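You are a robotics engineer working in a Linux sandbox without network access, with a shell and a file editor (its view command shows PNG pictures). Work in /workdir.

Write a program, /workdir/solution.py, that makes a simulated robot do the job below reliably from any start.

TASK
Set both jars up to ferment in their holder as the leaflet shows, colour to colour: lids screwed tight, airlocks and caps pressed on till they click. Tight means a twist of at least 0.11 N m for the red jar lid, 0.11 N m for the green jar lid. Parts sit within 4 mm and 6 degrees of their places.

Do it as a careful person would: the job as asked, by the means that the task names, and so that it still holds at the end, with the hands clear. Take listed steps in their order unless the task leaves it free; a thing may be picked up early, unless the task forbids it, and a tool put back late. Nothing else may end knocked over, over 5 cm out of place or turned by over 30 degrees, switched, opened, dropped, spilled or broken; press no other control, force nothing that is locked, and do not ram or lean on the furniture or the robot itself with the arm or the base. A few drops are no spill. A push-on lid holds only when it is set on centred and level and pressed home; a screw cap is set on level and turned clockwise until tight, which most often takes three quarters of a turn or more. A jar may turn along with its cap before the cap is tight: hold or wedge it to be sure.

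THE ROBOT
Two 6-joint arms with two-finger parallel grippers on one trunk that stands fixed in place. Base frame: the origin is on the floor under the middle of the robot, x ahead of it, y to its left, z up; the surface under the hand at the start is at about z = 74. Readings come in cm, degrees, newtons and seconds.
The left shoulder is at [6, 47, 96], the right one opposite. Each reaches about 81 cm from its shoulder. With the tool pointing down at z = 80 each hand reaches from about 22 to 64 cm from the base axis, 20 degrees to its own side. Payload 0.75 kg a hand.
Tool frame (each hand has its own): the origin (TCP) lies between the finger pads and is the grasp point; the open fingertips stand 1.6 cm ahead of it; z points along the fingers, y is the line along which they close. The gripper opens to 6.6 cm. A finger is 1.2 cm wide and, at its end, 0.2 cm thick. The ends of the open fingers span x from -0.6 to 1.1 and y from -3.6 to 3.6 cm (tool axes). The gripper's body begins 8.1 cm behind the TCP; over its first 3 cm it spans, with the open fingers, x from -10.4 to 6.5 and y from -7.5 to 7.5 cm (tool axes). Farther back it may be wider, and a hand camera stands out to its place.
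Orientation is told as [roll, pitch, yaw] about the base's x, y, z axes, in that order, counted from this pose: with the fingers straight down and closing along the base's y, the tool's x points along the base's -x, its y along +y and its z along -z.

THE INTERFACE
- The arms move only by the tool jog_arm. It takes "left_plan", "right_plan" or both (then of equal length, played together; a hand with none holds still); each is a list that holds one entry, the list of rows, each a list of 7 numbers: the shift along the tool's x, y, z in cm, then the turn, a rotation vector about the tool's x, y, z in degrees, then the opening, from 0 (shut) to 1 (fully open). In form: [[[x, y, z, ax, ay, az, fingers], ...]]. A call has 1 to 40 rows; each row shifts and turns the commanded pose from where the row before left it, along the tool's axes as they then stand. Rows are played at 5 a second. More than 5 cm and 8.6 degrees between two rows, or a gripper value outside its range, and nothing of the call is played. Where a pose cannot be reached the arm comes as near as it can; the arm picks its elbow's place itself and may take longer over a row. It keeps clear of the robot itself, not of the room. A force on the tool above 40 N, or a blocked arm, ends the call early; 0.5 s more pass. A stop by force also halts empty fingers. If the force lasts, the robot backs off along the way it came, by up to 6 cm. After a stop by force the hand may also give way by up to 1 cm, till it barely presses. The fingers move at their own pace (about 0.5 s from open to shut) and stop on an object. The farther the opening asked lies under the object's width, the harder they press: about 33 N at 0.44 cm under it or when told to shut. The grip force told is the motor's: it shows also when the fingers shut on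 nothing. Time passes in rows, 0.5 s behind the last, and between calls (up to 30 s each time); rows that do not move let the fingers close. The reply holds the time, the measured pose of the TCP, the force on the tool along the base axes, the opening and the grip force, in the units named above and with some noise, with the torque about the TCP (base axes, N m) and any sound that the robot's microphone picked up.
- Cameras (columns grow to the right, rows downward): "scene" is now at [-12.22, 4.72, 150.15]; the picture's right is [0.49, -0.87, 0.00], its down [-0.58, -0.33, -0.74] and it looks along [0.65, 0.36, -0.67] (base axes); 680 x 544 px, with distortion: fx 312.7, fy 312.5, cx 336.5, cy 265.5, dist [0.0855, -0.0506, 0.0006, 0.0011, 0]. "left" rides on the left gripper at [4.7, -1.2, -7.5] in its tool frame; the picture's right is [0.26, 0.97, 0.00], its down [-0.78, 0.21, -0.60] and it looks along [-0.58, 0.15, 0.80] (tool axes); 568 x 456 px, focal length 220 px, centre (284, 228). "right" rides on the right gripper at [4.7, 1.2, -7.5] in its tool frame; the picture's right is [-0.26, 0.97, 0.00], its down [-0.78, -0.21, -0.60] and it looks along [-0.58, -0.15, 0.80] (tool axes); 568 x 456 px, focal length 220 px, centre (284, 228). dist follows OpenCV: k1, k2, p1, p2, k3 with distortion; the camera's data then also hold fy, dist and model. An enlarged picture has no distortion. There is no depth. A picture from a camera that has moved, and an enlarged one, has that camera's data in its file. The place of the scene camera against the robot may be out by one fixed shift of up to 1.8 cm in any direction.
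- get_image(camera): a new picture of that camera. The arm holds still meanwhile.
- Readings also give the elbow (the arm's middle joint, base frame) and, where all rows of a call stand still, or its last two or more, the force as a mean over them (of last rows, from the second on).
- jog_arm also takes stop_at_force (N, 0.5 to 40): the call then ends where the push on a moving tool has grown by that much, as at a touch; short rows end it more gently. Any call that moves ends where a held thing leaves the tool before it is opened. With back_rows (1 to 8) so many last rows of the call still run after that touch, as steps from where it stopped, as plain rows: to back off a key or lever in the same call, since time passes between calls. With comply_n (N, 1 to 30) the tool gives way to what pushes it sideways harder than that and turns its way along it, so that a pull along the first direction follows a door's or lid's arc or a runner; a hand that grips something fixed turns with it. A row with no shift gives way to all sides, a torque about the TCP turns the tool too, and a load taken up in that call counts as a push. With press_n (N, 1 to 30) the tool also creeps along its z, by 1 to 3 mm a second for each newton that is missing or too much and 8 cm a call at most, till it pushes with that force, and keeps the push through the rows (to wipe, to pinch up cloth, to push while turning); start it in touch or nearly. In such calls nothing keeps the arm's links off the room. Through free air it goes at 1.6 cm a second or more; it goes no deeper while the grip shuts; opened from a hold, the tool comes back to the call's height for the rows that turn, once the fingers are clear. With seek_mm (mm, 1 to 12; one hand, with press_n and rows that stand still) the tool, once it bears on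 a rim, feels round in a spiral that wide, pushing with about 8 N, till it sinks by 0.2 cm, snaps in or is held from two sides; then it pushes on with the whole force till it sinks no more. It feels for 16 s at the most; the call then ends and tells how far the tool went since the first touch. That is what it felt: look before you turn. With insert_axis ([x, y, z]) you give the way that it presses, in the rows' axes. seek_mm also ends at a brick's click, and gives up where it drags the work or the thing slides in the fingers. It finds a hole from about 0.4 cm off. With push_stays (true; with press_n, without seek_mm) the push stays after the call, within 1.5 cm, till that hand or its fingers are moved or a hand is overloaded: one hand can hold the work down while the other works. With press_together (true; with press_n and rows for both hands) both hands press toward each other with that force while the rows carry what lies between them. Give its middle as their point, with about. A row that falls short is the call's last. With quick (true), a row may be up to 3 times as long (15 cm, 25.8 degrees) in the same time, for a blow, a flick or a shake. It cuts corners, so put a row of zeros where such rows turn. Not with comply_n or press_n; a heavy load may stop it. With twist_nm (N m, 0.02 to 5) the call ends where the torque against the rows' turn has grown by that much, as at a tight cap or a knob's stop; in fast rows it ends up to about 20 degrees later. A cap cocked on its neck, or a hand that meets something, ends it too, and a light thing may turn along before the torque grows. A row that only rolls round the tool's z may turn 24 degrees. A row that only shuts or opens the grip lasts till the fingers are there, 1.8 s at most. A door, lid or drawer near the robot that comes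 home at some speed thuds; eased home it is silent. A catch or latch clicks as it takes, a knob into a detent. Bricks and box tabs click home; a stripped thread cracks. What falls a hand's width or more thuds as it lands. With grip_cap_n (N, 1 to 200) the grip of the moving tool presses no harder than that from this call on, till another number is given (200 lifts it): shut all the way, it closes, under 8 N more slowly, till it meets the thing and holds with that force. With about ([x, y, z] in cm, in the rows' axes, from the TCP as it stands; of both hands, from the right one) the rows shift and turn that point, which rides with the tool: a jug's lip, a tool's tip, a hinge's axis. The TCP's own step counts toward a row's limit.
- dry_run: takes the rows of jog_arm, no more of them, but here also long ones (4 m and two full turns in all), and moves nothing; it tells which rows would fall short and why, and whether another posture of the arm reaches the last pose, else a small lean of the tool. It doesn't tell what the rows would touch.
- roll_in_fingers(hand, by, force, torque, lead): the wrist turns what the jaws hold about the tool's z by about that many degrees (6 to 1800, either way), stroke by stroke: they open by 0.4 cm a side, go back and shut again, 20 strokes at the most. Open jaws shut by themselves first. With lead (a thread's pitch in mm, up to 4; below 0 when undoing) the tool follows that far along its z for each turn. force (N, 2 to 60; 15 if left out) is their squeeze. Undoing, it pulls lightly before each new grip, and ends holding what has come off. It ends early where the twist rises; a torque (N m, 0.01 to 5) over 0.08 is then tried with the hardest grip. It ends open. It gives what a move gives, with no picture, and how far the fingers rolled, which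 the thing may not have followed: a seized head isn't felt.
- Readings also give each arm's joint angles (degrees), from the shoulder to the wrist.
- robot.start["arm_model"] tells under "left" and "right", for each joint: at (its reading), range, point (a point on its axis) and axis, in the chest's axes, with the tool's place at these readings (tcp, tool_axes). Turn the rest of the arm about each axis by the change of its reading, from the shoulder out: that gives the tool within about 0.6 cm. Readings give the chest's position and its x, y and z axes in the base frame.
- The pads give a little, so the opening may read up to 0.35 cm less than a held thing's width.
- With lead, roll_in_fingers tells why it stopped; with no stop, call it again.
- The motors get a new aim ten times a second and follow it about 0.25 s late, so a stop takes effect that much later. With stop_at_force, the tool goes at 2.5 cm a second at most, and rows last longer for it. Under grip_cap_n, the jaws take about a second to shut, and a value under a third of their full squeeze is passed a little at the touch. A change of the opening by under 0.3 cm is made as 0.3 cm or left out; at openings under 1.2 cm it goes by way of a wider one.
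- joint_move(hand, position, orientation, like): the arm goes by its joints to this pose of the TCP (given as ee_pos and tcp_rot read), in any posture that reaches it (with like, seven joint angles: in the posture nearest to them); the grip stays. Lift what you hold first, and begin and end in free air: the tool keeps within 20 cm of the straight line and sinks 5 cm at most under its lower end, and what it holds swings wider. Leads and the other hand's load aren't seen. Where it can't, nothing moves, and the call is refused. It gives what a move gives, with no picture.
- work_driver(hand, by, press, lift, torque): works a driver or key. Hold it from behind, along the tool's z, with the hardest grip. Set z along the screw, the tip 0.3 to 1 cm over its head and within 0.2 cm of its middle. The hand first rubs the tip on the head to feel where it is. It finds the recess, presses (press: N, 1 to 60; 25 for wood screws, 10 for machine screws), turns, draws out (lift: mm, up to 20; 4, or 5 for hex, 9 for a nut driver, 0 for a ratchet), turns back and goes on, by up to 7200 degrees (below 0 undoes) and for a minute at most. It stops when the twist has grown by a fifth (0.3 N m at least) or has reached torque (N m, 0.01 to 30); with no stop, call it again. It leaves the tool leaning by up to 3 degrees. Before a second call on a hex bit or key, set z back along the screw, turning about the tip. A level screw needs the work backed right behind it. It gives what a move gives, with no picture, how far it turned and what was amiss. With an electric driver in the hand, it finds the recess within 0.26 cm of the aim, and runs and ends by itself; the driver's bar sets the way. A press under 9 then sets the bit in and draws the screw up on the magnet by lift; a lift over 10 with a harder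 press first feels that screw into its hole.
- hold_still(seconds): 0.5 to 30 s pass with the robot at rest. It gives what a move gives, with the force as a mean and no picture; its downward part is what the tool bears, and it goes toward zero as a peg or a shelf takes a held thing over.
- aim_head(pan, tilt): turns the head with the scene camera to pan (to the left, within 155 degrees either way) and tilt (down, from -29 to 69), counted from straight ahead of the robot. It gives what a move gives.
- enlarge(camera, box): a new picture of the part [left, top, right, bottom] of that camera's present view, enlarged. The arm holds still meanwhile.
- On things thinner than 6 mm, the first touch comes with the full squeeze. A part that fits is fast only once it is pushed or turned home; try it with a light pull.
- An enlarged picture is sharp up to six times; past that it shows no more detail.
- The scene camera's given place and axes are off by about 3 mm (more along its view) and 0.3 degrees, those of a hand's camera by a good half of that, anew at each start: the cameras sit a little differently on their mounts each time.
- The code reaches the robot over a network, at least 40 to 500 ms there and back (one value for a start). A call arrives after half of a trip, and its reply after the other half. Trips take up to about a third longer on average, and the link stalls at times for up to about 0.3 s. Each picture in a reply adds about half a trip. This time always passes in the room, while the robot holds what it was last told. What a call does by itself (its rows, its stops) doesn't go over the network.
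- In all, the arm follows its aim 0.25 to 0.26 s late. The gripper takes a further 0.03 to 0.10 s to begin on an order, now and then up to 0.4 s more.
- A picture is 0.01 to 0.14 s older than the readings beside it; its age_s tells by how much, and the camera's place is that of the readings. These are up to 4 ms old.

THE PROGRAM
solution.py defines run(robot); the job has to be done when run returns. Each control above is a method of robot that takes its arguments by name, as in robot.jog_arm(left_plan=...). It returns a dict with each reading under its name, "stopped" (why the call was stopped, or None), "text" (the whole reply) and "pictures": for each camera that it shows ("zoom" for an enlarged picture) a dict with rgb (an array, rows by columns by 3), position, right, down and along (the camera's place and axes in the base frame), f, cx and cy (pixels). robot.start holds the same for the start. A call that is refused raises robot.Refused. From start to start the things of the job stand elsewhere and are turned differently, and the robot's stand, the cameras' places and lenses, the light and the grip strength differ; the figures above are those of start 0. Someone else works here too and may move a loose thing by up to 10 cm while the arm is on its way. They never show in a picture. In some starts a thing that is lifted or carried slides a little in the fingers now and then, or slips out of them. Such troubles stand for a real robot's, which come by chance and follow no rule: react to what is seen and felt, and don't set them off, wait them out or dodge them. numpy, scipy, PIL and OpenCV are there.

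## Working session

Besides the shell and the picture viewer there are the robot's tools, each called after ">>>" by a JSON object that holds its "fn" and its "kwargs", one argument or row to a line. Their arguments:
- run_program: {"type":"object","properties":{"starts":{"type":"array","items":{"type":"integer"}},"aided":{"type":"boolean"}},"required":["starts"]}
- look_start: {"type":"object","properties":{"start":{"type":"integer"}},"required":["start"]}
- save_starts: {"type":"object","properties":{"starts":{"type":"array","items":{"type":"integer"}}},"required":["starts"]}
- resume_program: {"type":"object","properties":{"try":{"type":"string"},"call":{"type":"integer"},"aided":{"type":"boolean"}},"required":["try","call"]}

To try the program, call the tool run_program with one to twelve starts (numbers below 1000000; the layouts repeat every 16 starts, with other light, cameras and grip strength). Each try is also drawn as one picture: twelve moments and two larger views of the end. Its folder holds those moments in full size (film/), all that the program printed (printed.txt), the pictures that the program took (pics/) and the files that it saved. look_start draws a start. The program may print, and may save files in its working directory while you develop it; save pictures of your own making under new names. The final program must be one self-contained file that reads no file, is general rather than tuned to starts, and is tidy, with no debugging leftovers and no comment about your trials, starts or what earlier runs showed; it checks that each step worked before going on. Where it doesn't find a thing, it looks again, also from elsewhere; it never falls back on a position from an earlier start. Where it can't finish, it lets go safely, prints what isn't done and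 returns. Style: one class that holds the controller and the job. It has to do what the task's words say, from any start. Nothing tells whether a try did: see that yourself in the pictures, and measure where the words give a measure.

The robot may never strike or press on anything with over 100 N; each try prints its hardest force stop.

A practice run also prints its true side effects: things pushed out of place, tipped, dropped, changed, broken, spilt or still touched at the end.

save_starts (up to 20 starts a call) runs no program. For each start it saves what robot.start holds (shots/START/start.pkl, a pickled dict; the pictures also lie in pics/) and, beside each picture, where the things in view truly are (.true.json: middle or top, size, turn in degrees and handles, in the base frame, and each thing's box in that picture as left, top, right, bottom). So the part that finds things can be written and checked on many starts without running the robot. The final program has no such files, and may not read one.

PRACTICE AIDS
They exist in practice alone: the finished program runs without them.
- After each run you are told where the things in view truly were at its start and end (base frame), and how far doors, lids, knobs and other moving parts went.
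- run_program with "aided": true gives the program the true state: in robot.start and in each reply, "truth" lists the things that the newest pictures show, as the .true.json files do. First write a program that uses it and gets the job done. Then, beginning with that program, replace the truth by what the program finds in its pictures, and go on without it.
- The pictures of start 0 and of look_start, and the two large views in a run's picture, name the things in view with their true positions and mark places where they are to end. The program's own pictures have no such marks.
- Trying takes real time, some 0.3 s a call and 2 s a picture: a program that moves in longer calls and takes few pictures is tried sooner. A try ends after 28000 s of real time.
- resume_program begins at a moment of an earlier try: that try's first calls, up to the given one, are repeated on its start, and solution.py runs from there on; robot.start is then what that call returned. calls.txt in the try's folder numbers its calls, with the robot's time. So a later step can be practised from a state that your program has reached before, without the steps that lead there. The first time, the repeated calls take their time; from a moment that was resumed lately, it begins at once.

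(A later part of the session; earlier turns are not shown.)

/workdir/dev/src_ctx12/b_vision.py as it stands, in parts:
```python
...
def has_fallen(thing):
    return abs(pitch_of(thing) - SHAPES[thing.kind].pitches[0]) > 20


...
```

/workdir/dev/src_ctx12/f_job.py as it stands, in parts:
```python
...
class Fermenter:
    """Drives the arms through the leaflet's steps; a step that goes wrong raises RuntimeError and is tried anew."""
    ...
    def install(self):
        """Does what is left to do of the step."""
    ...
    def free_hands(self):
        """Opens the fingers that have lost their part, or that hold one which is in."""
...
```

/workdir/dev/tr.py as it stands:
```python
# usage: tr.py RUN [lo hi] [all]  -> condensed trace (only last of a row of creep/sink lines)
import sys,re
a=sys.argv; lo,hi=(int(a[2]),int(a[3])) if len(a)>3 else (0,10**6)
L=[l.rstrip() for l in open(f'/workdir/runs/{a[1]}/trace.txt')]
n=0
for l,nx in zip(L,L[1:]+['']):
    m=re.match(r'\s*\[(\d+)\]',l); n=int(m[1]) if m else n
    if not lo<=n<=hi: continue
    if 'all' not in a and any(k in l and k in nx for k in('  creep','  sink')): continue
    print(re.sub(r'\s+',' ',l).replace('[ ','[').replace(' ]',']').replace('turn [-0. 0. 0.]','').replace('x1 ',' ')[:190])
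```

>>> {"fn": "run_program", "kwargs": {
  "starts": [123,124,125,126,127,128,129,130,131,132,133,138]
}}

```text
start 123: the program ran to its end; ended at 1324 s after 682 calls; force stops 0; side effects: none; picture: runs/050_start123/film.png
truly, at the start (base frame, cm): jar holder middle [47.5, 12.0, 75.5], turned -104.0 degrees; beet jar middle [53.7, 29.6, 79.7], turned 94.0 degrees; glass weight middle [29.0, 23.4, 75.4], turned 6.0 degrees; airlock float middle [40.0, -4.3, 75.6], turned -55.0 degrees; bean jar middle [42.5, 32.6, 79.7], turned -171.0 degrees; glass weight middle [33.5, 31.3, 75.4], turned -103.0 degrees; airlock float middle [33.2, 0.5, 75.6], turned 159.0 degrees; red jar lid middle [67.1, 35.7, 75.4], turned -138.0 degrees; red airlock middle [39.5, -18.2, 75.6], turned 40.0 degrees; red airlock cap middle [27.9, 7.2, 74.6], turned -6.0 degrees; green jar lid middle [38.3, 41.6, 75.4], turned -119.0 degrees; green airlock middle [61.9, -21.7, 75.7], turned 90.0 degrees; green airlock cap middle [32.8, -6.1, 74.6], turned 82.0 degrees; drying block middle [53.5, -11.5, 75.0], turned -86.0 degrees; leaflet middle [73.1, 6.5, 87.3], turned -88.0 degrees; square slider middle [41.0, 51.5, 75.5], turned -96.0 degrees
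truly, at the end (base frame, cm): jar holder middle [47.4, 12.1, 75.5], turned -104.0 degrees; beet jar middle [48.8, 17.5, 80.5], turned -19.0 degrees; glass weight middle [45.9, 6.9, 84.4], turned -32.0 degrees; airlock float middle [46.1, 6.9, 90.8], turned -58.0 degrees; bean jar middle [46.0, 6.9, 80.5], turned 95.0 degrees; glass weight middle [48.8, 17.6, 84.4], turned -155.0 degrees; airlock float middle [48.9, 17.6, 90.8], turned -159.0 degrees; red jar lid middle [48.8, 17.5, 86.5], turned -98.0 degrees; red airlock middle [48.8, 17.5, 89.8], turned 99.0 degrees; red airlock cap middle [48.8, 17.5, 93.1], turned 64.0 degrees; green jar lid middle [46.0, 6.9, 86.5], turned -171.0 degrees; green airlock middle [46.0, 6.9, 89.8], turned 162.0 degrees; green airlock cap middle [46.0, 6.9, 93.1], turned 100.0 degrees; lock peg middle [31.5, 61.0, 76.1], turned -90.0 degrees; hub nut middle [31.5, 53.0, 74.8], turned 0.0 degrees; square slider middle [41.0, 51.5, 75.5], turned -96.0 degrees
Both jars are set up.

start 124: the program ran to its end; ended at 1255 s after 693 calls; force stops 0; side effects: none; picture: runs/050_start124/film.png
truly, at the start (base frame, cm): jar holder middle [45.2, 9.3, 75.5], turned -75.0 degrees; beet jar middle [44.5, 30.5, 79.7], turned 102.0 degrees; glass weight middle [36.7, 42.1, 75.4], turned 115.0 degrees; airlock float middle [30.3, -16.0, 75.6], turned -61.0 degrees; bean jar middle [53.8, 26.7, 79.7], turned -104.0 degrees; glass weight middle [33.9, 31.3, 75.4], turned -9.0 degrees; airlock float middle [34.8, -12.5, 75.6], turned 142.0 degrees; red jar lid middle [31.8, 4.9, 75.4], turned -27.0 degrees; red airlock middle [35.7, -6.2, 75.6], turned 12.0 degrees; red airlock cap middle [63.7, -17.6, 74.6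], turned 83.0 degrees; green jar lid middle [31.3, 14.9, 75.4], turned 143.0 degrees; green airlock middle [41.4, -18.8, 75.6], turned -58.0 degrees; green airlock cap middle [56.7, 2.3, 74.6], turned -95.0 degrees; drying block middle [53.0, -12.5, 75.0], turned -90.0 degrees; leaflet middle [72.2, 16.4, 87.3], turned -86.0 degrees
truly, at the end (base frame, cm): jar holder middle [45.2, 9.7, 75.5], turned -75.0 degrees; beet jar middle [43.7, 15.0, 80.5], turned -152.0 degrees; glass weight middle [43.6, 15.0, 84.4], turned 158.0 degrees; bean jar middle [46.6, 4.5, 80.5], turned 28.0 degrees; glass weight middle [46.5, 4.5, 84.4], turned 145.0 degrees; airlock float middle [46.6, 4.6, 90.8], turned 160.0 degrees; red jar lid middle [43.7, 15.0, 86.5], turned -76.0 degrees; red airlock middle [43.7, 15.0, 89.8], turned 153.0 degrees; red airlock cap middle [43.7, 15.0, 93.1], turned 103.0 degrees; green jar lid middle [46.6, 4.5, 86.5], turned 168.0 degrees; green airlock middle [46.6, 4.5, 89.8], turned 180.0 degrees; green airlock cap middle [46.6, 4.5, 93.1], turned -126.0 degrees; lock peg middle [31.5, 61.0, 76.1], turned -90.0 degrees; hub nut middle [31.5, 53.0, 74.8], turned 0.0 degrees; square slider middle [41.0, 51.5, 75.5], turned -96.0 degrees; square slider middle [41.0, 59.5, 75.5], turned -86.0 degrees
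Both jars are set up.

start 125: the program ran to its end; ended at 1620 s after 766 calls; force stops 0; side effects: none; picture: runs/050_start125/film.png
truly, at the start (base frame, cm): jar holder middle [51.1, 7.7, 75.5], turned -87.0 degrees; beet jar middle [59.5, 27.9, 79.7], turned -83.0 degrees; glass weight middle [48.7, 26.1, 75.4], turned -82.0 degrees; airlock float middle [63.5, 18.0, 75.6], turned -171.0 degrees; bean jar middle [62.9, 41.5, 79.7], turned 157.0 degrees; glass weight middle [33.9, 40.0, 75.4], turned -34.0 degrees; airlock float middle [38.5, 0.3, 75.6], turned 106.0 degrees; red jar lid middle [36.7, 24.0, 75.4], turned 59.0 degrees; red airlock middle [49.5, -9.1, 75.6], turned 70.0 degrees; red airlock cap middle [38.6, -9.3, 74.6], turned -180.0 degrees; green jar lid middle [49.1, 38.8, 75.4], turned 23.0 degrees; green airlock middle [51.8, -24.4, 75.6], turned -54.0 degrees; green airlock cap middle [37.6, -19.1, 74.6], turned 143.0 degrees; drying block middle [58.0, -12.5, 75.0], turned -90.0 degrees
truly, at the end (base frame, cm): jar holder middle [50.9, 7.9, 75.5], turned -87.0 degrees; beet jar middle [50.6, 13.4, 80.5], turned 150.0 degrees; glass weight middle [51.1, 2.3, 84.4], turned 81.0 degrees; airlock float middle [51.0, 2.5, 90.8], turned -174.0 degrees; bean jar middle [51.1, 2.4, 80.5], turned 6.0 degrees; glass weight middle [50.5, 13.5, 84.4], turned 105.0 degrees; airlock float middle [50.6, 13.5, 90.8], turned 124.0 degrees; red jar lid middle [50.6, 13.4, 86.5], turned 59.0 degrees; red airlock middle [50.6, 13.4, 89.8], turned 123.0 degrees; red airlock cap middle [50.6, 13.4, 93.1], turned -157.0 degrees; green jar lid middle [51.1, 2.4, 86.5], turned -15.0 degrees; green airlock middle [51.1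, 2.4, 89.8], turned 159.0 degrees; green airlock cap middle [51.1, 2.4, 93.1], turned -163.0 degrees; lock peg middle [36.5, 61.0, 76.1], turned -90.0 degrees; hub nut middle [36.5, 53.0, 74.8], turned 0.0 degrees; square slider middle [46.0, 51.5, 75.5], turned -96.0 degrees
Trouble: the weight is not between the fingers
Both jars are set up.

start 126: the program ran to its end; ended at 1279 s after 726 calls; force stops 0; side effects: none; picture: runs/050_start126/film.png
truly, at the start (base frame, cm): jar holder middle [46.3, 9.6, 75.5], turned -84.0 degrees; beet jar middle [46.2, 35.2, 79.7], turned -55.0 degrees; glass weight middle [29.8, 2.4, 75.4], turned -62.0 degrees; airlock float middle [34.6, -17.1, 75.6], turned -18.0 degrees; bean jar middle [64.6, 40.5, 79.7], turned 22.0 degrees; glass weight middle [36.3, 32.2, 75.4], turned 82.0 degrees; airlock float middle [32.0, -6.2, 75.6], turned 125.0 degrees; red jar lid middle [30.2, 43.7, 75.4], turned -103.0 degrees; red airlock middle [50.6, -22.1, 75.6], turned 119.0 degrees; red airlock cap middle [31.2, -11.8, 74.6], turned -173.0 degrees; green jar lid middle [43.7, 26.2, 75.4], turned 179.0 degrees; green airlock middle [42.4, -7.9, 75.6], turned 166.0 degrees; green airlock cap middle [31.7, 16.8, 74.6], turned -156.0 degrees; drying block middle [53.0, -12.5, 75.0], turned -90.0 degrees; leaflet middle [71.7, 12.6, 87.3], turned -84.0 degrees
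truly, at the end (base frame, cm): jar holder middle [46.2, 9.8, 75.5], turned -85.0 degrees; beet jar middle [45.6, 15.2, 80.5], turned 48.0 degrees; glass weight middle [46.6, 4.2, 84.4], turned 178.0 degrees; airlock float middle [45.6, 15.2, 90.8], turned 10.0 degrees; bean jar middle [46.6, 4.3, 80.5], turned -125.0 degrees; glass weight middle [45.5, 15.2, 84.4], turned 157.0 degrees; airlock float middle [46.7, 4.3, 90.8], turned 143.0 degrees; red jar lid middle [45.6, 15.2, 86.5], turned 105.0 degrees; red airlock middle [45.6, 15.2, 89.8], turned 173.0 degrees; red airlock cap middle [45.6, 15.2, 93.1], turned -144.0 degrees; green jar lid middle [46.6, 4.3, 86.5], turned -72.0 degrees; green airlock middle [46.6, 4.3, 89.8], turned 179.0 degrees; green airlock cap middle [46.6, 4.3, 93.1], turned 151.0 degrees; lock peg middle [31.5, 61.0, 76.1], turned -90.0 degrees; hub nut middle [31.5, 53.0, 74.8], turned 0.0 degrees; square slider middle [41.0, 51.5, 75.5], turned -96.0 degrees
Both jars are set up.

start 127: the program ran to its end; ended at 1300 s after 740 calls; force stops 0; side effects: none; picture: runs/050_start127/film.png
truly, at the start (base frame, cm): jar holder middle [51.7, 10.9, 75.5], turned 148.0 degrees; beet jar middle [50.9, 32.0, 79.7], turned -123.0 degrees; glass weight middle [33.3, 45.1, 75.4], turned -51.0 degrees; airlock float middle [38.8, -14.9, 75.6], turned -52.0 degrees; bean jar middle [74.7, 43.2, 79.7], turned 153.0 degrees; glass weight middle [58.6, 41.0, 75.4], turned -120.0 degrees; airlock float middle [38.8, -9.1, 75.6], turned -129.0 degrees; red jar lid middle [37.3, 31.9, 75.4], turned 11.0 degrees; red airlock middle [62.5, 29.7, 75.6], turned 92.0 degrees; red airlock cap middle [34.2, 10.3, 74.6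], turned 154.0 degrees; green jar lid middle [41.1, 47.3, 75.4], turned 7.0 degrees; green airlock middle [48.1, -7.1, 75.6], turned -62.0 degrees; green airlock cap middle [46.6, -16.9, 74.6], turned 90.0 degrees; drying block middle [58.0, -7.5, 75.0], turned -90.0 degrees
truly, at the end (base frame, cm): jar holder middle [51.7, 10.9, 75.5], turned 147.0 degrees; beet jar middle [56.3, 8.0, 80.5], turned 148.0 degrees; glass weight middle [46.9, 13.9, 84.4], turned -113.0 degrees; airlock float middle [46.9, 13.8, 90.8], turned -29.0 degrees; bean jar middle [47.0, 13.9, 80.5], turned 47.0 degrees; airlock float middle [56.4, 8.0, 90.8], turned -121.0 degrees; red jar lid middle [56.3, 8.0, 86.5], turned 166.0 degrees; red airlock middle [56.3, 8.0, 89.8], turned 90.0 degrees; red airlock cap middle [56.3, 8.0, 93.1], turned 114.0 degrees; green jar lid middle [47.0, 13.9, 86.5], turned 105.0 degrees; green airlock middle [47.0, 13.9, 89.8], turned 109.0 degrees; green airlock cap middle [47.0, 13.9, 93.1], turned 122.0 degrees; hub nut middle [36.5, 58.0, 74.8], turned 0.0 degrees; lock peg middle [36.5, 66.0, 76.1], turned -90.0 degrees; square slider middle [46.0, 56.5, 75.5], turned -96.0 degrees; square slider middle [46.0, 64.5, 75.5], turned -86.0 degrees
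Both jars are set up.

start 128: the program ran to its end; ended at 1145 s after 661 calls; force stops 0; side effects: none; picture: runs/050_start128/film.png
truly, at the start (base frame, cm): jar holder middle [44.5, 27.3, 75.5], turned -4.0 degrees; beet jar middle [51.8, 39.1, 79.7], turned -13.0 degrees; glass weight middle [32.9, 43.2, 75.4], turned 143.0 degrees; airlock float middle [38.7, 13.2, 75.6], turned 77.0 degrees; bean jar middle [56.4, 54.3, 79.7], turned 40.0 degrees; glass weight middle [40.5, 46.8, 75.4], turned 112.0 degrees; airlock float middle [49.3, 4.3, 75.6], turned -167.0 degrees; red jar lid middle [51.3, 11.2, 75.4], turned -27.0 degrees; red airlock middle [42.4, -5.7, 75.6], turned -78.0 degrees; red airlock cap middle [28.0, 31.7, 74.6], turned 139.0 degrees; green jar lid middle [46.5, 55.3, 75.4], turned 165.0 degrees; green airlock middle [26.2, 18.7, 75.6], turned 67.0 degrees; green airlock cap middle [30.4, 5.5, 74.6], turned 119.0 degrees; drying block middle [40.1, 2.3, 75.0], turned -71.0 degrees; leaflet middle [71.0, 26.3, 87.3], turned -98.0 degrees; square slider middle [41.0, 66.5, 75.5], turned -96.0 degrees
truly, at the end (base frame, cm): jar holder middle [44.4, 27.3, 75.5], turned -4.0 degrees; beet jar middle [38.8, 27.6, 80.5], turned -161.0 degrees; glass weight middle [38.8, 27.7, 84.4], turned -144.0 degrees; airlock float middle [38.8, 27.6, 90.8], turned 50.0 degrees; bean jar middle [49.8, 27.0, 80.5], turned -105.0 degrees; glass weight middle [49.7, 27.0, 84.4], turned -88.0 degrees; airlock float middle [49.8, 27.0, 90.8], turned -147.0 degrees; red jar lid middle [38.8, 27.6, 86.5], turned -17.0 degrees; red airlock middle [38.8, 27.6, 89.8], turned 165.0 degrees; red airlock cap middle [38.8,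 27.6, 93.1], turned -147.0 degrees; green jar lid middle [49.8, 27.0, 86.5], turned 148.0 degrees; green airlock middle [49.8, 27.0, 89.8], turned 122.0 degrees; green airlock cap middle [49.8, 27.0, 93.1], turned -136.0 degrees; hub nut middle [31.5, 68.0, 74.8], turned 0.0 degrees; square slider middle [41.0, 66.5, 75.5], turned -96.0 degrees; lock peg middle [31.5, 76.0, 76.1], turned -90.0 degrees
Both jars are set up.

start 129: the program ran to its end; ended at 1239 s after 695 calls; force stops 0; side effects: none; picture: runs/050_start129/film.png
truly, at the start (base frame, cm): jar holder middle [55.6, 6.2, 75.5], turned 3.0 degrees; beet jar middle [60.5, 46.4, 79.7], turned -37.0 degrees; glass weight middle [64.1, 33.9, 75.4], turned 110.0 degrees; airlock float middle [53.7, 15.5, 75.6], turned 106.0 degrees; bean jar middle [43.4, 38.8, 79.7], turned 8.0 degrees; glass weight middle [45.1, 16.3, 75.4], turned 154.0 degrees; airlock float middle [40.1, -16.4, 75.6], turned -61.0 degrees; red jar lid middle [45.2, 27.7, 75.4], turned 169.0 degrees; red airlock middle [34.2, 14.7, 75.6], turned 159.0 degrees; red airlock cap middle [56.0, -16.4, 74.6], turned -140.0 degrees; green jar lid middle [62.1, 22.2, 75.4], turned -3.0 degrees; green airlock middle [56.8, -4.6, 75.6], turned -96.0 degrees; green airlock cap middle [47.5, -6.9, 74.6], turned -36.0 degrees; drying block middle [63.0, -7.5, 75.0], turned -90.0 degrees
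truly, at the end (base frame, cm): jar holder middle [55.5, 6.4, 75.5], turned 3.0 degrees; beet jar middle [49.9, 6.2, 80.5], turned -177.0 degrees; glass weight middle [60.9, 6.6, 84.4], turned 74.0 degrees; airlock float middle [61.1, 6.6, 90.8], turned 168.0 degrees; bean jar middle [61.0, 6.8, 80.5], turned 28.0 degrees; glass weight middle [50.0, 6.1, 84.4], turned 78.0 degrees; airlock float middle [50.0, 6.3, 90.8], turned -43.0 degrees; red jar lid middle [49.9, 6.2, 86.5], turned -83.0 degrees; red airlock middle [49.9, 6.2, 89.8], turned 118.0 degrees; red airlock cap middle [49.9, 6.2, 93.1], turned -73.0 degrees; green jar lid middle [61.0, 6.8, 86.5], turned 136.0 degrees; green airlock middle [61.0, 6.8, 89.8], turned 134.0 degrees; green airlock cap middle [61.0, 6.8, 93.1], turned -34.0 degrees; hub nut middle [41.5, 58.0, 74.8], turned 0.0 degrees; lock peg middle [41.5, 66.0, 76.1], turned -90.0 degrees; square slider middle [51.0, 56.5, 75.5], turned -96.0 degrees
Trouble: the float is not between the fingers
Both jars are set up.

start 130: the program ran to its end; ended at 1289 s after 753 calls; force stops 0; side effects: none; picture: runs/050_start130/film.png
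truly, at the start (base frame, cm): jar holder middle [50.3, 7.4, 75.5], turned -110.0 degrees; beet jar middle [35.9, 1.2, 79.7], turned -162.0 degrees; glass weight middle [37.5, 36.4, 75.4], turned 26.0 degrees; airlock float middle [38.2, 18.2, 75.6], turned 65.0 degrees; bean jar middle [33.6, 25.7, 79.7], turned 151.0 degrees; glass weight middle [57.6, 27.4, 75.4], turned 23.0 degrees; airlock float middle [28.5, -20.8, 75.6], turned -147.0 degrees; red jar lid middle [45.9, 28.5, 75.4], turned 69.0 degrees; red airlock middle [60.9, -19.1, 75.6], turned -115.0 degrees; red airlock cap middle [39.0, -9.0, 74.6], turned -103.0 degrees; green jar lid middle [28.8, 16.0, 75.4], turned 165.0 degrees; green airlock middle [46.5, -11.9, 75.6], turned 79.0 degrees; green airlock cap middle [26.7, 3.7, 74.6], turned 54.0 degrees; square slider middle [41.0, 46.5, 75.5], turned -96.0 degrees; hub nut middle [31.5, 48.0, 74.8], turned 0.0 degrees; leaflet middle [75.3, 9.7, 87.3], turned -95.0 degrees
truly, at the end (base frame, cm): jar holder middle [50.2, 7.4, 75.5], turned -111.0 degrees; beet jar middle [52.1, 12.6, 80.5], turned 135.0 degrees; glass weight middle [51.9, 12.6, 84.4], turned -172.0 degrees; airlock float middle [48.2, 2.2, 90.8], turned 130.0 degrees; bean jar middle [48.2, 2.2, 80.5], turned 84.0 degrees; glass weight middle [48.0, 2.2, 84.4], turned -89.0 degrees; red jar lid middle [52.1, 12.6, 86.5], turned -164.0 degrees; red airlock middle [52.1, 12.6, 89.8], turned 124.0 degrees; red airlock cap middle [52.1, 12.6, 93.1], turned -79.0 degrees; green jar lid middle [48.2, 2.2, 86.5], turned -52.0 degrees; green airlock middle [48.2, 2.2, 89.8], turned -179.0 degrees; green airlock cap middle [48.2, 2.2, 93.1], turned 125.0 degrees; lock peg middle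 [31.5, 56.0, 76.1], turned -90.0 degrees; hub nut middle [31.5, 48.0, 74.8], turned 0.0 degrees; square slider middle [41.0, 54.5, 75.5], turned -86.0 degrees; square slider middle [41.0, 46.5, 75.5], turned -96.0 degrees
Both jars are set up.

start 131: the program ran to its end; ended at 1462 s after 812 calls; force stops 0; side effects: none; picture: runs/050_start131/film.png
truly, at the start (base frame, cm): jar holder middle [46.3, 7.7, 75.5], turned 155.0 degrees; beet jar middle [53.0, 26.8, 79.7], turned 33.0 degrees; glass weight middle [24.3, 24.0, 75.4], turned -150.0 degrees; airlock float middle [33.8, -14.7, 75.6], turned -175.0 degrees; bean jar middle [69.8, 39.4, 79.7], turned -128.0 degrees; glass weight middle [43.2, 24.0, 75.4], turned 113.0 degrees; airlock float middle [46.5, -12.7, 75.6], turned 167.0 degrees; red jar lid middle [33.9, 23.3, 75.4], turned 134.0 degrees; red airlock middle [44.0, -18.5, 75.6], turned 166.0 degrees; red airlock cap middle [27.7, 0.4, 74.6], turned -36.0 degrees; green jar lid middle [35.5, 38.9, 75.4], turned 33.0 degrees; green airlock middle [33.1, -20.8, 75.6], turned 142.0 degrees; green airlock cap middle [38.7, -6.0, 74.6], turned 46.0 degrees; drying block middle [53.0, -12.5, 75.0], turned -90.0 degrees; leaflet middle [70.5, 2.6, 87.3], turned -89.0 degrees
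truly, at the end (base frame, cm): jar holder middle [46.2, 7.8, 75.5], turned 154.0 degrees; beet jar middle [51.2, 5.5, 80.5], turned -76.0 degrees; glass weight middle [41.1, 10.1, 84.4], turned -168.0 degrees; airlock float middle [51.2, 5.6, 90.8], turned -151.0 degrees; bean jar middle [41.2, 10.2, 80.5], turned 25.0 degrees; glass weight middle [51.1, 5.4, 84.4], turned 39.0 degrees; airlock float middle [41.2, 10.0, 90.8], turned 159.0 degrees; red jar lid middle [51.2, 5.5, 86.5], turned -80.0 degrees; red airlock middle [51.2, 5.5, 89.8], turned 86.0 degrees; red airlock cap middle [51.2, 5.5, 93.1], turned 30.0 degrees; green jar lid middle [41.2, 10.2, 86.5], turned 173.0 degrees; green airlock middle [41.2, 10.2, 89.8], turned 116.0 degrees; green airlock cap middle [41.2, 10.2, 93.1], turned 57.0 degrees; lock peg middle [31.5, 61.0, 76.1], turned -90.0 degrees; hub nut middle [31.5, 53.0, 74.8], turned 0.0 degrees; square slider middle [41.0, 51.5, 75.5], turned -96.0 degrees
Trouble: the green jar is not where it was
Trouble: the left arm was stopped: stopped in row 6 (left hand): the held thing left the tool; the commanded pose is now the measured one
Trouble: the green jar had fallen over
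Trouble: the green jar had fallen over
Both jars are set up.

start 132: the program ran to its end; ended at 1555 s after 771 calls; force stops 0; side effects: none; picture: runs/050_start132/film.png
truly, at the start (base frame, cm): jar holder middle [50.9, 6.3, 75.5], turned -74.0 degrees; beet jar middle [38.2, 6.8, 79.7], turned 83.0 degrees; glass weight middle [29.4, 38.5, 75.4], turned -151.0 degrees; airlock float middle [26.9, 18.7, 75.6], turned 32.0 degrees; bean jar middle [55.4, 36.2, 79.7], turned 138.0 degrees; glass weight middle [37.4, 15.2, 75.4], turned -15.0 degrees; airlock float middle [33.5, -26.0, 75.6], turned 170.0 degrees; red jar lid middle [27.7, 6.1, 75.4], turned -130.0 degrees; red airlock middle [44.0, -3.4, 75.6], turned -85.0 degrees; red airlock cap middle [27.1, -4.4, 74.6], turned -97.0 degrees; green jar lid middle [43.2, 32.2, 75.4], turned -118.0 degrees; green airlock middle [35.6, -12.7, 75.6], turned 27.0 degrees; green airlock cap middle [44.8, -9.6, 74.6], turned 47.0 degrees; drying block middle [53.0, -17.5, 75.0], turned -90.0 degrees; leaflet middle [73.8, 10.4, 87.3], turned -96.0 degrees
truly, at the end (base frame, cm): jar holder middle [51.0, 6.3, 75.5], turned -73.0 degrees; beet jar middle [49.5, 11.6, 80.5], turned -8.0 degrees; glass weight middle [49.5, 11.5, 84.4], turned -174.0 degrees; airlock float middle [52.5, 0.9, 90.8], turned 143.0 degrees; bean jar middle [52.5, 1.0, 80.5], turned 65.0 degrees; glass weight middle [52.6, 1.0, 84.4], turned -13.0 degrees; airlock float middle [49.5, 11.6, 90.8], turned -74.0 degrees; red jar lid middle [49.5, 11.6, 86.5], turned 13.0 degrees; red airlock middle [49.5, 11.6, 89.8], turned 80.0 degrees; red airlock cap middle [49.5, 11.6, 93.1], turned -54.0 degrees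; green jar lid middle [52.5, 1.0, 86.5], turned 67.0 degrees; green airlock middle [52.5, 1.0, 89.8], turned 178.0 degrees; green airlock cap middle [52.5, 1.0, 93.1], turned 58.0 degrees; lock peg middle [31.5, 56.0, 76.1], turned -90.0 degrees; hub nut middle [31.5, 48.0, 74.8], turned 0.0 degrees; square slider middle [41.0, 54.5, 75.5], turned -86.0 degrees
Trouble: the right arm was stopped: stopped in row 6 (right hand): the held thing left the tool; the commanded pose is now the measured one
Both jars are set up.

start 133: the program ran to its end; ended at 1364 s after 689 calls; force stops 0; side effects: none; picture: runs/050_start133/film.png
truly, at the start (base frame, cm): jar holder middle [35.3, 17.0, 75.5], turned -7.0 degrees; beet jar middle [53.3, 27.2, 79.7], turned 179.0 degrees; glass weight middle [52.4, 13.9, 75.4], turned 3.0 degrees; airlock float middle [51.8, 8.3, 75.6], turned -146.0 degrees; bean jar middle [53.1, 45.5, 79.7], turned -140.0 degrees; glass weight middle [42.8, 29.2, 75.4], turned 43.0 degrees; airlock float middle [56.6, 2.4, 75.6], turned -66.0 degrees; red jar lid middle [33.6, 30.7, 75.4], turned 143.0 degrees; red airlock middle [40.8, -12.2, 75.6], turned -74.0 degrees; red airlock cap middle [33.3, 0.0, 74.6], turned -44.0 degrees; green jar lid middle [33.6, 45.6, 75.4], turned 73.0 degrees; green airlock middle [57.5, -6.5, 75.6], turned -102.0 degrees; green airlock cap middle [34.6, -12.2, 74.6], turned -85.0 degrees; drying block middle [53.0, -7.5, 75.0], turned -90.0 degrees; leaflet middle [73.0, 12.7, 87.3], turned -86.0 degrees; square slider middle [41.0, 56.5, 75.5], turned -96.0 degrees
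truly, at the end (base frame, cm): jar holder middle [35.2, 17.2, 75.5], turned -7.0 degrees; beet jar middle [29.8, 18.0, 80.5], turned 8.0 degrees; glass weight middle [40.5, 16.6, 84.4], turned -29.0 degrees; bean jar middle [40.7, 16.6, 80.5], turned 90.0 degrees; glass weight middle [29.8, 18.1, 84.4], turned -66.0 degrees; red jar lid middle [29.8, 18.0, 86.5], turned -97.0 degrees; red airlock middle [29.8, 18.0, 89.8], turned 96.0 degrees; red airlock cap middle [29.8, 18.0, 93.1], turned -22.0 degrees; green jar lid middle [40.7, 16.6, 86.5], turned -140.0 degrees; green airlock middle [40.7, 16.6, 89.8], turned 152.0 degrees; green airlock cap middle [40.7, 16.6, 93.1], turned -63.0 degrees; hub nut middle [31.5, 58.0, 74.8], turned 0.0 degrees; lock peg middle [31.5, 66.0, 76.1], turned -90.0 degrees; square slider middle [41.0, 56.5, 75.5], turned -96.0 degrees; square slider middle [41.0, 64.5, 75.5], turned -86.0 degrees; pop lid middle [32.0, 77.5, 75.5], turned 0.0 degrees
Both jars are set up.

start 138: the program ran to its end; ended at 1317 s after 685 calls; force stops 0; side effects: none; picture: runs/050_start138/film.png
truly, at the start (base frame, cm): jar holder middle [44.1, 8.1, 75.5], turned -98.0 degrees; beet jar middle [37.0, 38.3, 79.7], turned -177.0 degrees; glass weight middle [29.4, 24.4, 75.4], turned 85.0 degrees; airlock float middle [29.9, 2.4, 75.6], turned -82.0 degrees; bean jar middle [59.5, 40.1, 79.7], turned -156.0 degrees; glass weight middle [25.9, 42.7, 75.4], turned -22.0 degrees; airlock float middle [33.7, -13.4, 75.6], turned 140.0 degrees; red jar lid middle [48.3, 26.9, 75.4], turned 146.0 degrees; red airlock middle [54.2, -14.5, 75.6], turned 165.0 degrees; red airlock cap middle [25.4, -14.7, 74.6],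 turned 122.0 degrees; green jar lid middle [30.0, 14.4, 75.4], turned 90.0 degrees; green airlock middle [47.0, -21.1, 75.6], turned 139.0 degrees; green airlock cap middle [63.4, -16.8, 74.6], turned 94.0 degrees; drying block middle [48.0, -12.5, 75.0], turned -90.0 degrees; leaflet middle [65.9, 10.0, 87.3], turned -90.0 degrees
truly, at the end (base frame, cm): jar holder middle [44.0, 8.2, 75.5], turned -98.0 degrees; beet jar middle [44.7, 13.7, 80.5], turned 15.0 degrees; glass weight middle [43.0, 2.9, 84.4], turned -102.0 degrees; airlock float middle [43.0, 2.9, 90.8], turned -98.0 degrees; bean jar middle [43.1, 2.9, 80.5], turned 51.0 degrees; glass weight middle [44.6, 13.7, 84.4], turned -66.0 degrees; airlock float middle [44.9, 13.6, 90.8], turned 170.0 degrees; red jar lid middle [44.7, 13.7, 86.5], turned -108.0 degrees; red airlock middle [44.7, 13.7, 89.8], turned 180.0 degrees; red airlock cap middle [44.7, 13.7, 93.1], turned -164.0 degrees; green jar lid middle [43.1, 2.9, 86.5], turned -141.0 degrees; green airlock middle [43.1, 2.9, 89.8], turned 163.0 degrees; green airlock cap middle [43.1, 2.9, 93.1], turned 141.0 degrees; lock peg middle [26.5, 61.0, 76.1], turned -90.0 degrees; hub nut middle [26.5, 53.0, 74.8], turned 0.0 degrees; square slider middle [36.0, 51.5, 75.5], turned -96.0 degrees
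Both jars are set up.
```

```bash
cd /workdir/dev
cat verify.py | head -30; python3 t_carry.py 050; for s in 124 127 130 133; do echo == $s; grep -A1 "check" ../runs/050_start$s/trace.txt | grep -E "fit (float|weight)" | cut -c1-100; done; python3 tr.py 050_start131 60 200 | grep -v "fit jar q0.[0-5]" | grep -v -E "creep|sink" | head -70
```

```text
# usage: verify.py RUN... -> (aided) last known true place of each part against its goal, snaps, slides, drops
import sys,pickle,re,numpy as np
GOAL={'jar':80.5,'weight':84.4,'lid':86.5,'airlock':89.8,'float':90.8,'cap':93.1}
for run in sys.argv[1:]:
    L=pickle.load(open(f'/workdir/runs/{run}/log.pkl','rb')); C=[d for d in L if d['type']=='call']; T=[d['reply']['truth'] for d in C if d['reply'].get('truth')]
    tr=open(f'/workdir/runs/{run}/trace.txt').read(); o=f"{run}: snaps {tr.count('snap')} thuds {tr.count('thud')} slid {tr.count('] slid')} lineups {tr.count('line_up')} fmax {max(np.linalg.norm(d['reply'].get(h+'_ft_force',[0])) for d in C for h in ('left','right')):.0f}"
    if T:
        last={}
        for tt in T:
            for t in tt:
                if t['name'] not in('glass weight','airlock float'): last[t['name']]=t
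        for col,jar in(('red','beet jar'),('green','bean jar')):
            j=np.array(last[jar]['centre'])
            for k,n in(('jar',jar),('weight','glass weight'),('lid',col+' jar lid'),('airlock',col+' airlock'),('float','airlock float'),('cap',col+' airlock cap')):
                c=[last[n]] if n in last else [t for tt in T for t in tt if t['name']==n and np.hypot(*(np.array(t['centre'])-j)[:2])<1.5]
                t=c[-1] if c else None
                if not t or np.hypot(*(np.array(t['centre'])-j)[:2])>.35 or abs(t['centre'][2]-GOAL[k])>.11 or t['tilt']>3: o+=f' BAD {col} {k} {t and (t["centre"],t["tilt"])}'
    print(o)
050_start123 l68:7.4 l114:7.5 l321:15.8
050_start124 l86:7.7 l132:7.5
050_start125 l68:7.5 l112:6.7 l273:18.2
050_start126 l68:9.9 l113:7.8 l245:18.9
050_start127 l68:7.3 l112:10.3 l252:18.9
050_start128 l68:7.4 l115:7.1 l312:16.2
050_start129 l68:7.9 l114:7.1 l323:16.9
050_start130 l68:7.9 l113:7.6 l320:19.9
050_start131 l68:7.8 l134:7.3 LEFT at 6.3 l163:4.1 l199:10.0 l235:7.4
050_start132 l69:11.2 l144:7.0 l277:19.4
050_start133 l69:7.5 l112:7.6 l246:16.5
050_start138 l68:7.6 l111:7.4 l315:16.7
== 124
   [220] fit weightx1 q0.85 shift [ 0.17 -0.04 -0.01] turn [-0.2  0.1  0. ]
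   [264] fit weightx1 q0.87 shift [ 0.11 -0.02 -0.03] turn [-0.1  0.   0. ]
   [539] fit floatx1 q0.52 shift [ 0.04  0.02 -0.01] turn [-1.5  0.8  0. ]
   [576] fit floatx1 q0.56 shift [-0.06  0.04  0.13] turn [-1.6  0.4  0. ]
== 127
   [201] fit weightx1 q0.85 shift [-0.03 -0.16 -0.03] turn [-0.3 -0.3 -0. ]
   [245] fit weightx1 q0.87 shift [-0.14 -0.05 -0.01] turn [-0.1 -0.4 -0. ]
   [548] fit floatx1 q0.58 shift [ 0.1  -0.11  0.03] turn [2.1 2.6 0. ]
   [586] fit floatx1 q0.53 shift [ 0.02 -0.06  0.09] turn [ 1.7 -2.  -0. ]
== 130
   [201] fit weightx1 q0.84 shift [ 0.08 -0.13 -0.  ] turn [ 0.  -0.3  0. ]
   [243] fit weightx1 q0.86 shift [-0.12  0.03  0.06] turn [-0.1 -0.4  0. ]
   [542] fit floatx1 q0.63 shift [ 0.07 -0.18 -0.09] turn [ 1.9  2.7 -0. ]
   [581] fit floatx1 q0.56 shift [0.07 0.03 0.24] turn [-1.2 -0.5 -0. ]
== 133
   [196] fit weightx1 q0.89 shift [-0.03 -0.01 -0.02] turn [ 0.  -0.2 -0. ]
   [239] fit weightx1 q0.90 shift [-0.02 -0.01 -0.02] turn [-0.1 -0.2  0. ]
   [517] fit floatx1 q0.67 shift [0.01 0.1  0.14] turn [2.6 1.3 0. ]
   [555] fit floatx1 q0.61 shift [-0.06 -0.1   0.12] turn [-0.2  5.4 -0. ]
 [61] fit holderx6 q0.87 shift [0.03 0.03 0.05] turn [-0. 0.2 -0.]
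 errors [-0.37 0.11 0.27 -0.81 0.98 -1.19 -0.89 -0.49 0.24 -0.27 0.13 0.14 -0.03 -0.03 -0.] gains [1.07 1.18 1.31] bias [0. 0.05 -0.01 0.12 0.12 -0.07 0.04 0.12 -0.2 0.02 0.04 -0.02]
[61] t139 cpu16 clear_ahead
 [61] red lid later costs 0.0
 [61] weight later costs 0.0
 [61] red cap later costs 0.0
 [61] green cap later costs 0.0
 [61] float later costs 0.0
[61] t139 cpu19 install jar red
 [61] tilt 25 cost 0.2
[61] t139 cpu20 pick jar
 [65] fit jar q0.78 shift [-0.02 -0.05 -0.04] 
 [67] grasp error [-0.03 0.06 0.04] force [-3.7, 1.9, 1.8]
 [68] width 5.85
 [71] fit jar q0.77 shift [-0.04 0.01 0.04] turn [-0. 0.3 -0.]
 [71] fit jar q0.77 shift [-0.04 0.01 0.04] turn [-0. 0.3 -0.]
 [71] fit jar q0.77 shift [-0.03 0.01 1.04] turn [-0. 0.3 -0.]
 [71] fit jar q0.67 shift [0.5 -0.52 1.98] turn [0.1 -0.3 0.]
[72] t167 cpu21 line_up
 [76] fit jar q0.76 shift [-0.05 0.02 0.05] turn [-0.1 0.2 0.]
 [76] fit jar q0.76 shift [-0.05 0.02 0.05] turn [-0.1 0.2 0.]
 [76] fit jar q0.76 shift [-0.05 0.02 1.05] turn [-0.1 0.2 0.]
 [76] fit jar q0.65 shift [0.31 -0.11 2.1] turn [1. 3.1 0.]
 [76] fit jar q0.64 shift [0.55 -0.46 1.22] turn [-0. 0.8 0.]
 [76] fit holder q0.75 shift [-0.02 0.03 -0.04] turn [-0. -0. -0.1]
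 [76] miss [-0.01 0.2 -2.35] radial -0.14 across 0.14 lean 0.4 steer -0.15 in -0.34 0.17
 [85] fit jar q0.77 shift [0. -0. -0.01] turn [0.1 0.1 0.]
 [85] fit jar q0.77 shift [0. -0. -0.01] turn [0.1 0.1 0.]
 [85] fit jar q0.77 shift [0. -0.01 0.99] turn [0.1 0.1 0.]
 [85] fit jar q0.60 shift [0.16 -0.16 1.36] turn [1.6 1.7 0.]
 [85] fit holder q0.75 shift [-0. 0.01 0.] turn [-0. -0. -0.]
 [85] close miss [0.05 -0.07 -0.45] across -0.02
[103] t205 cpu22 check
 [105] fit jar q0.73 shift [0.18 -0.04 0.03] turn [-0.2 0.1 0.]
[105] t206 cpu23 install jar green
 [105] tilt 25 cost 0.2
[105] t206 cpu23 pick jar
 [109] TROUBLE the green jar is not where it was
[109] t214 cpu24 free_hands
[109] t214 cpu24 survey
 [118] jar green q0.84 [62.04 42.63 79.73] 0 0
 [118] loose ['red lid', 'green lid', 'red airlock', 'green airlock', 'weight', 'weight', 'red cap', 'green cap', 'float', 'float', 'green jar']
[118] t222 cpu27 install jar green
[118] t222 cpu27 inspect jar
 [127] fit jar q0.87 shift [-0.02 -0.11 -0.12] turn [-0. 0. -0.]
 [127] fit jar q0.82 shift [0.04 -0.14 -0.1] 
 [127] fit jar q0.83 shift [-0.03 -0.09 -0.14] turn [0. 0. -0.]
 [127] pose q0.87 pitch 0 [62.02 42.52 79.61]
 [127] tilt 25 cost 0.2
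[127] t248 cpu30 pick jar
 [131] fit jar q0.74 shift [0.03 0. 0.05] turn [-0. 0. -0.]
 [133] grasp error [-0.1 -0.03 -0.03] force [-6.3, 0.8, 1.1]
 [134] width 5.81
 [137] fit jar q0.66 shift [-0.08 -0.02 0.03] turn [0. 0.3 -0.]
 [137] fit jar q0.67 shift [-0.08 -0.02 0.03] turn [0. 0.3 -0.]
 [137] fit jar q0.66 shift [-0.08 -0.02 1.03] turn [0. 0.3 -0.]
 [138] ['stopped in row 6 (left hand): the held thing left the tool; the commanded pose is now the measured one']
 [139] TROUBLE the left arm was stopped: stopped in row 6 (left hand): the held thing left the tool; the commanded pose is now the measured one
[139] t270 cpu31 free_hands
[141] t273 cpu31 survey
 [150] jar green q0.64 [70.42 42.06 76.97] 90 0
 [150] loose ['red lid', 'green lid', 'red airlock', 'green airlock', 'weight', 'weight', 'red cap', 'green cap', 'float', 'float', 'green jar']
[150] t280 cpu34 install jar green
[150] t280 cpu34 inspect jar
 [156] fit jar q0.62 shift [1.55 -0.18 -0.2] turn [-0. 0. -4.5]
 [156] fit jar q0.68 shift [-0.03 -0.07 -0.12] turn [-0. -0. -4.6]
 [156] pose q0.68 pitch 90 [70.38 42. 76.85]
[156] t297 cpu36 set_upright jar
 [156] righting left 110 cost 1.5 pitch 90 [46.27 30. 76.97]
[156] t297 cpu54 ferry jar
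```

View /workdir/runs/050_start131/film.png

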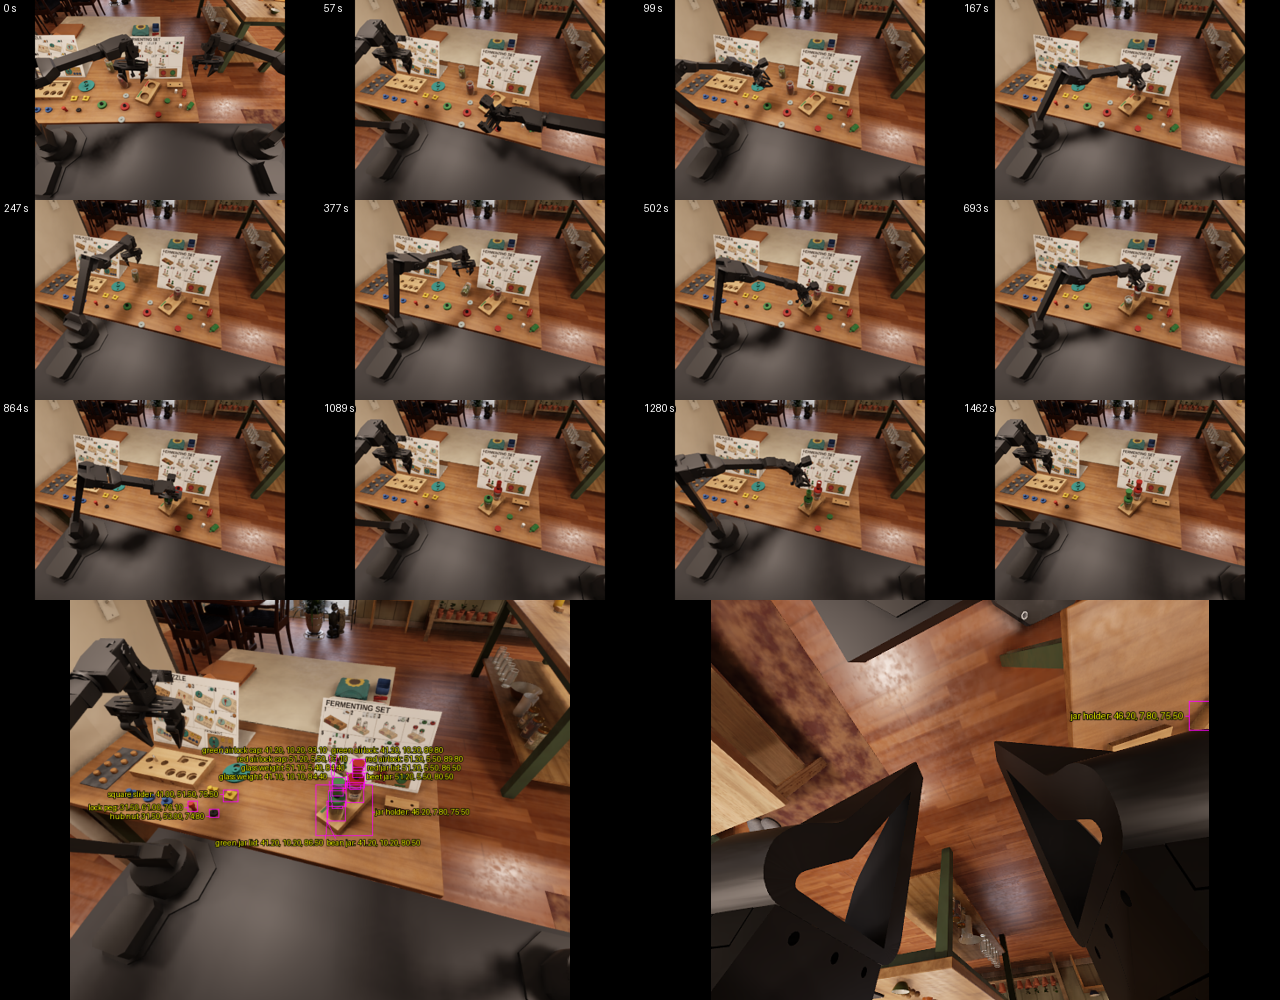

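```bash
cd /workdir/dev; cat build.py; cat x6.py; sed -n 116,120p ../runs/050_start131/calls.txt; grep -n "def regard" -A32 src/f_job.py
```

```text
# usage: build.py final | build.py [RUN CALL] [-x extra.py]
import sys,glob,pickle,base64,zlib,re
src=''.join(open(f).read() for f in sorted(glob.glob('/workdir/dev/src/*.py')))
a=sys.argv[1:]
if a[:1]==['final']:
    src=re.sub(r'\n *note\(.*\)(?=\n)','',src)
else:
    src+=open('/workdir/dev/debug.py').read()
    if '-x' in a: src+=open(a[a.index('-x')+1]).read(); a=a[:a.index('-x')]
    if a:
        L=pickle.load(open(f'/workdir/runs/{a[0]}/log.pkl','rb')); S=[d for d in L if d['type']=='state']
        print([(d['n'],)+d['step'] for d in S])
        d=[d for d in S if d['n']==int(a[1])][0]
        src+=f"\nSTATE=({d['n']},{base64.b64encode(zlib.compress(d['state']))!r})\n"
open('/workdir/solution.py','w').write(src); compile(src,'solution.py','exec')


# test: the farther jar is tipped over, away from the robot, before the first step; the run ends after the jars
def tip(self, part):
    arm = self.left
    self.set_fingers(arm, 1.0)
    for turn in (0, 15, -15, 30, -30):
        az = bearing(part.p - SHOULDER['left']) + turn; R = tool_axes(az, 45); h = heading(az)
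        if room_to(self.world, part.p + np.outer([4, 8, 12, 15], h) + 2 * UP, [part]) > 3.2: break
    p = part.p + 10.8 * UP - 5.5 * h
    self.travel(arm, joints_for(arm, p + 4 * UP, R)); self.slide(arm, p, R); self.slide(arm, p + 7.5 * h, R, step=0.5)
    self.shift(arm, 4 * UP - 5 * h); self.set_fingers(arm, FULL_OPENING)
    raise RuntimeError('TEST tipped ' + name_of(part))
_fetch = Fermenter.fetch
def fetch(self):
    s = self.step
    if s.attempts == 1 and s.kind == 'jar' and not hasattr(s, 'tested'):
        s.tested = True
        tip(self, [p for p in self.loose if (p.kind, p.colour) == (s.kind, s.colour)][0])
    return _fetch(self)
Fermenter.fetch = fetch
_acc = Fermenter.accomplish
Fermenter.accomplish = lambda self, kind, colour: kind == 'jar' and _acc(self, kind, colour)
116 222.8 s enlarge
117 222.9 s enlarge
118 223.1 s enlarge
119 233.6 s jog_arm
120 234.7 s hold_still
265:    def regard(self, arm):
266-        """Looks whether the held part has slid in the fingers, and notes how it sits now; returns how far it slid."""
267-        view = self.look(arm, surroundings(moved(arm.held, *self.pose(arm)), 3))
268-        p, R = pose_of(arm, view.q)
269-        held = moved(arm.held, p, R)
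270-        result = fit_held(view, held, p, R)
271-        slide = np.linalg.norm(result.thing.p - held.p)
272-        if result.quality < 0.6 or slide < 0.4:
273-            return 0.0
274-        arm.held = moved(result.thing, -p @ R, R.T)
275-        return slide
276-
277-    def measure(self, close=False):
278-        """Finds, in one picture, how the held part sits in the fingers and where the mouth for it is.
279-
280-        From close above, the part hides most of the mouth, and the picture mainly tells its place to the side.
281-        """
282-        arm, base = self.left, self.base()
283-        held = moved(arm.held, *self.pose(arm))
284-        rim = self.mouth() + circle(radius(base) + 0.8 if base.kind in SHAPES else 5.5, -0.8 - 2 * close, 12)[0]
285-        view = self.look(arm, np.vstack([surroundings(held, 0.6), rim]))
286-        p, R = pose_of(arm, view.q)
287-        result = fit_held(view, moved(arm.held, p, R), p, R)
288-        if result.quality < 0.45:
289-            raise RuntimeError(f"the {name_of(held)} does not sit in the fingers as it should")
290-        arm.held = moved(result.thing, -p @ R, R.T)
291-        hide(view, silhouette(view, result.thing, 4))
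292-        ray = self.mouth() - view.eye
293-        start = ray * (mouth_level(held.kind) - self.mouth()[2]) / ray[2] * (not close)
294-        spread = [0.02, 0.15, 0.02, 0, 0, 0] if close else [0.4, 0.4, 0.13, 0.5, 0.5, base.kind == "holder"]
295-        result = fit(view, [moved(base, start)], np.array(spread), self.mouth() + start, bearing(R[:, 1]) - 90)
296-        if result.quality > 0.48:
297-            for thing in self.stack() or [base]:
```

```bash
cd /workdir/dev; cat > x7.py <<'E'


# test: jar held with another overlap; the run ends at the first trouble or once the jar is in
OVERLAP = 1.0
_make_hold = make_hold
def make_hold(thing, tilt, level=None, overlap=1.0, slack=None):
    return _make_hold(thing, tilt, level, OVERLAP if thing.kind == 'jar' and not has_fallen(thing) else overlap, slack)
def once(self, kind, colour):
    if kind == 'jar' and not hasattr(self, 'over'):
        self.over = True
        self.step = Record(kind=kind, colour=colour, seating=None, nudge=0.0, slant=0.0, tried=[], attempts=0)
        try: self.install()
        except RuntimeError as e:
            print('Trouble', e, self.reading['left_ee_pos']); self.robot.hold_still(seconds=3); self.free_hands()
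    return False
Fermenter.accomplish = once
E
python3 build.py 050_start131 118 -x x7.py
```

```text
[(61, 'jar', 'red'), (105, 'jar', 'green'), (274, 'weight', 'red'), (318, 'weight', 'green'), (362, 'lid', 'red'), (436, 'lid', 'green'), (505, 'airlock', 'red'), (570, 'airlock', 'green'), (630, 'float', 'red'), (668, 'float', 'green'), (711, 'cap', 'red'), (770, 'cap', 'green')]Traceback (most recent call last):
  File "/workdir/dev/build.py", line 13, in <module>
    d=[d for d in S if d['n']==int(a[1])][0]
      ~~~~~~~~~~~~~~~~~~~~~~~~~~~~~~~~~~~^^^
IndexError: list index out of range
```

>>> {"fn": "resume_program", "kwargs": {
  "try": "050_start131",
  "call": 118
}}

```text
start 131: the program ran to its end; ended at 223 s after 0 calls; force stops 0; side effects: none; picture: runs/051_start131/film.png
truly, at the start (base frame, cm): jar holder middle [46.3, 7.7, 75.5], turned 155.0 degrees; beet jar middle [53.0, 26.8, 79.7], turned 33.0 degrees; glass weight middle [24.3, 24.0, 75.4], turned -150.0 degrees; airlock float middle [33.8, -14.7, 75.6], turned -175.0 degrees; bean jar middle [69.8, 39.4, 79.7], turned -128.0 degrees; glass weight middle [43.2, 24.0, 75.4], turned 113.0 degrees; airlock float middle [46.5, -12.7, 75.6], turned 167.0 degrees; red jar lid middle [33.9, 23.3, 75.4], turned 134.0 degrees; red airlock middle [44.0, -18.5, 75.6], turned 166.0 degrees; red airlock cap middle [27.7, 0.4, 74.6], turned -36.0 degrees; green jar lid middle [35.5, 38.9, 75.4], turned 33.0 degrees; green airlock middle [33.1, -20.8, 75.6], turned 142.0 degrees; green airlock cap middle [38.7, -6.0, 74.6], turned 46.0 degrees; drying block middle [53.0, -12.5, 75.0], turned -90.0 degrees; leaflet middle [70.5, 2.6, 87.3], turned -89.0 degrees
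truly, at the end (base frame, cm): jar holder middle [46.3, 7.7, 75.5], turned 155.0 degrees; beet jar middle [51.4, 5.4, 80.6], turned 28.0 degrees; glass weight middle [24.3, 24.0, 75.4], turned -150.0 degrees; airlock float middle [33.8, -14.7, 75.6], turned -175.0 degrees; bean jar middle [63.4, 43.1, 79.8], turned -125.0 degrees; glass weight middle [43.2, 24.0, 75.4], turned 113.0 degrees; airlock float middle [46.5, -12.7, 75.6], turned 167.0 degrees; red jar lid middle [33.9, 23.3, 75.4], turned 134.0 degrees; red airlock middle [44.0, -18.5, 75.6], turned 166.0 degrees; red airlock cap middle [27.7, 0.4, 74.6], turned -36.0 degrees; green jar lid middle [35.5, 38.9, 75.4], turned 33.0 degrees; green airlock middle [33.1, -20.8, 75.6], turned 142.0 degrees; green airlock cap middle [38.7, -6.0, 74.6], turned 46.0 degrees; lock peg middle [31.5, 61.0, 76.1], turned -90.0 degrees; hub nut middle [31.5, 53.0, 74.8], turned 0.0 degrees; square slider middle [41.0, 51.5, 75.5], turned -96.0 degrees
Traceback (most recent call last):
  File "solution.py", line 2016, in run
    job.run()
    ~~~~~~~^^
  File "solution.py", line 1918, in run
    self.take_over(arm)
    ~~~~~~~~~~~~~~^^^^^
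  File "solution.py", line 1243, in take_over
    arm.lens = camera_of(self.robot.start["pictures"][arm.name])
                         ~~~~~~~~~~~~~~~~~~~~~~~~~~~~^^^^^^^^^^
KeyError: 'left'
```

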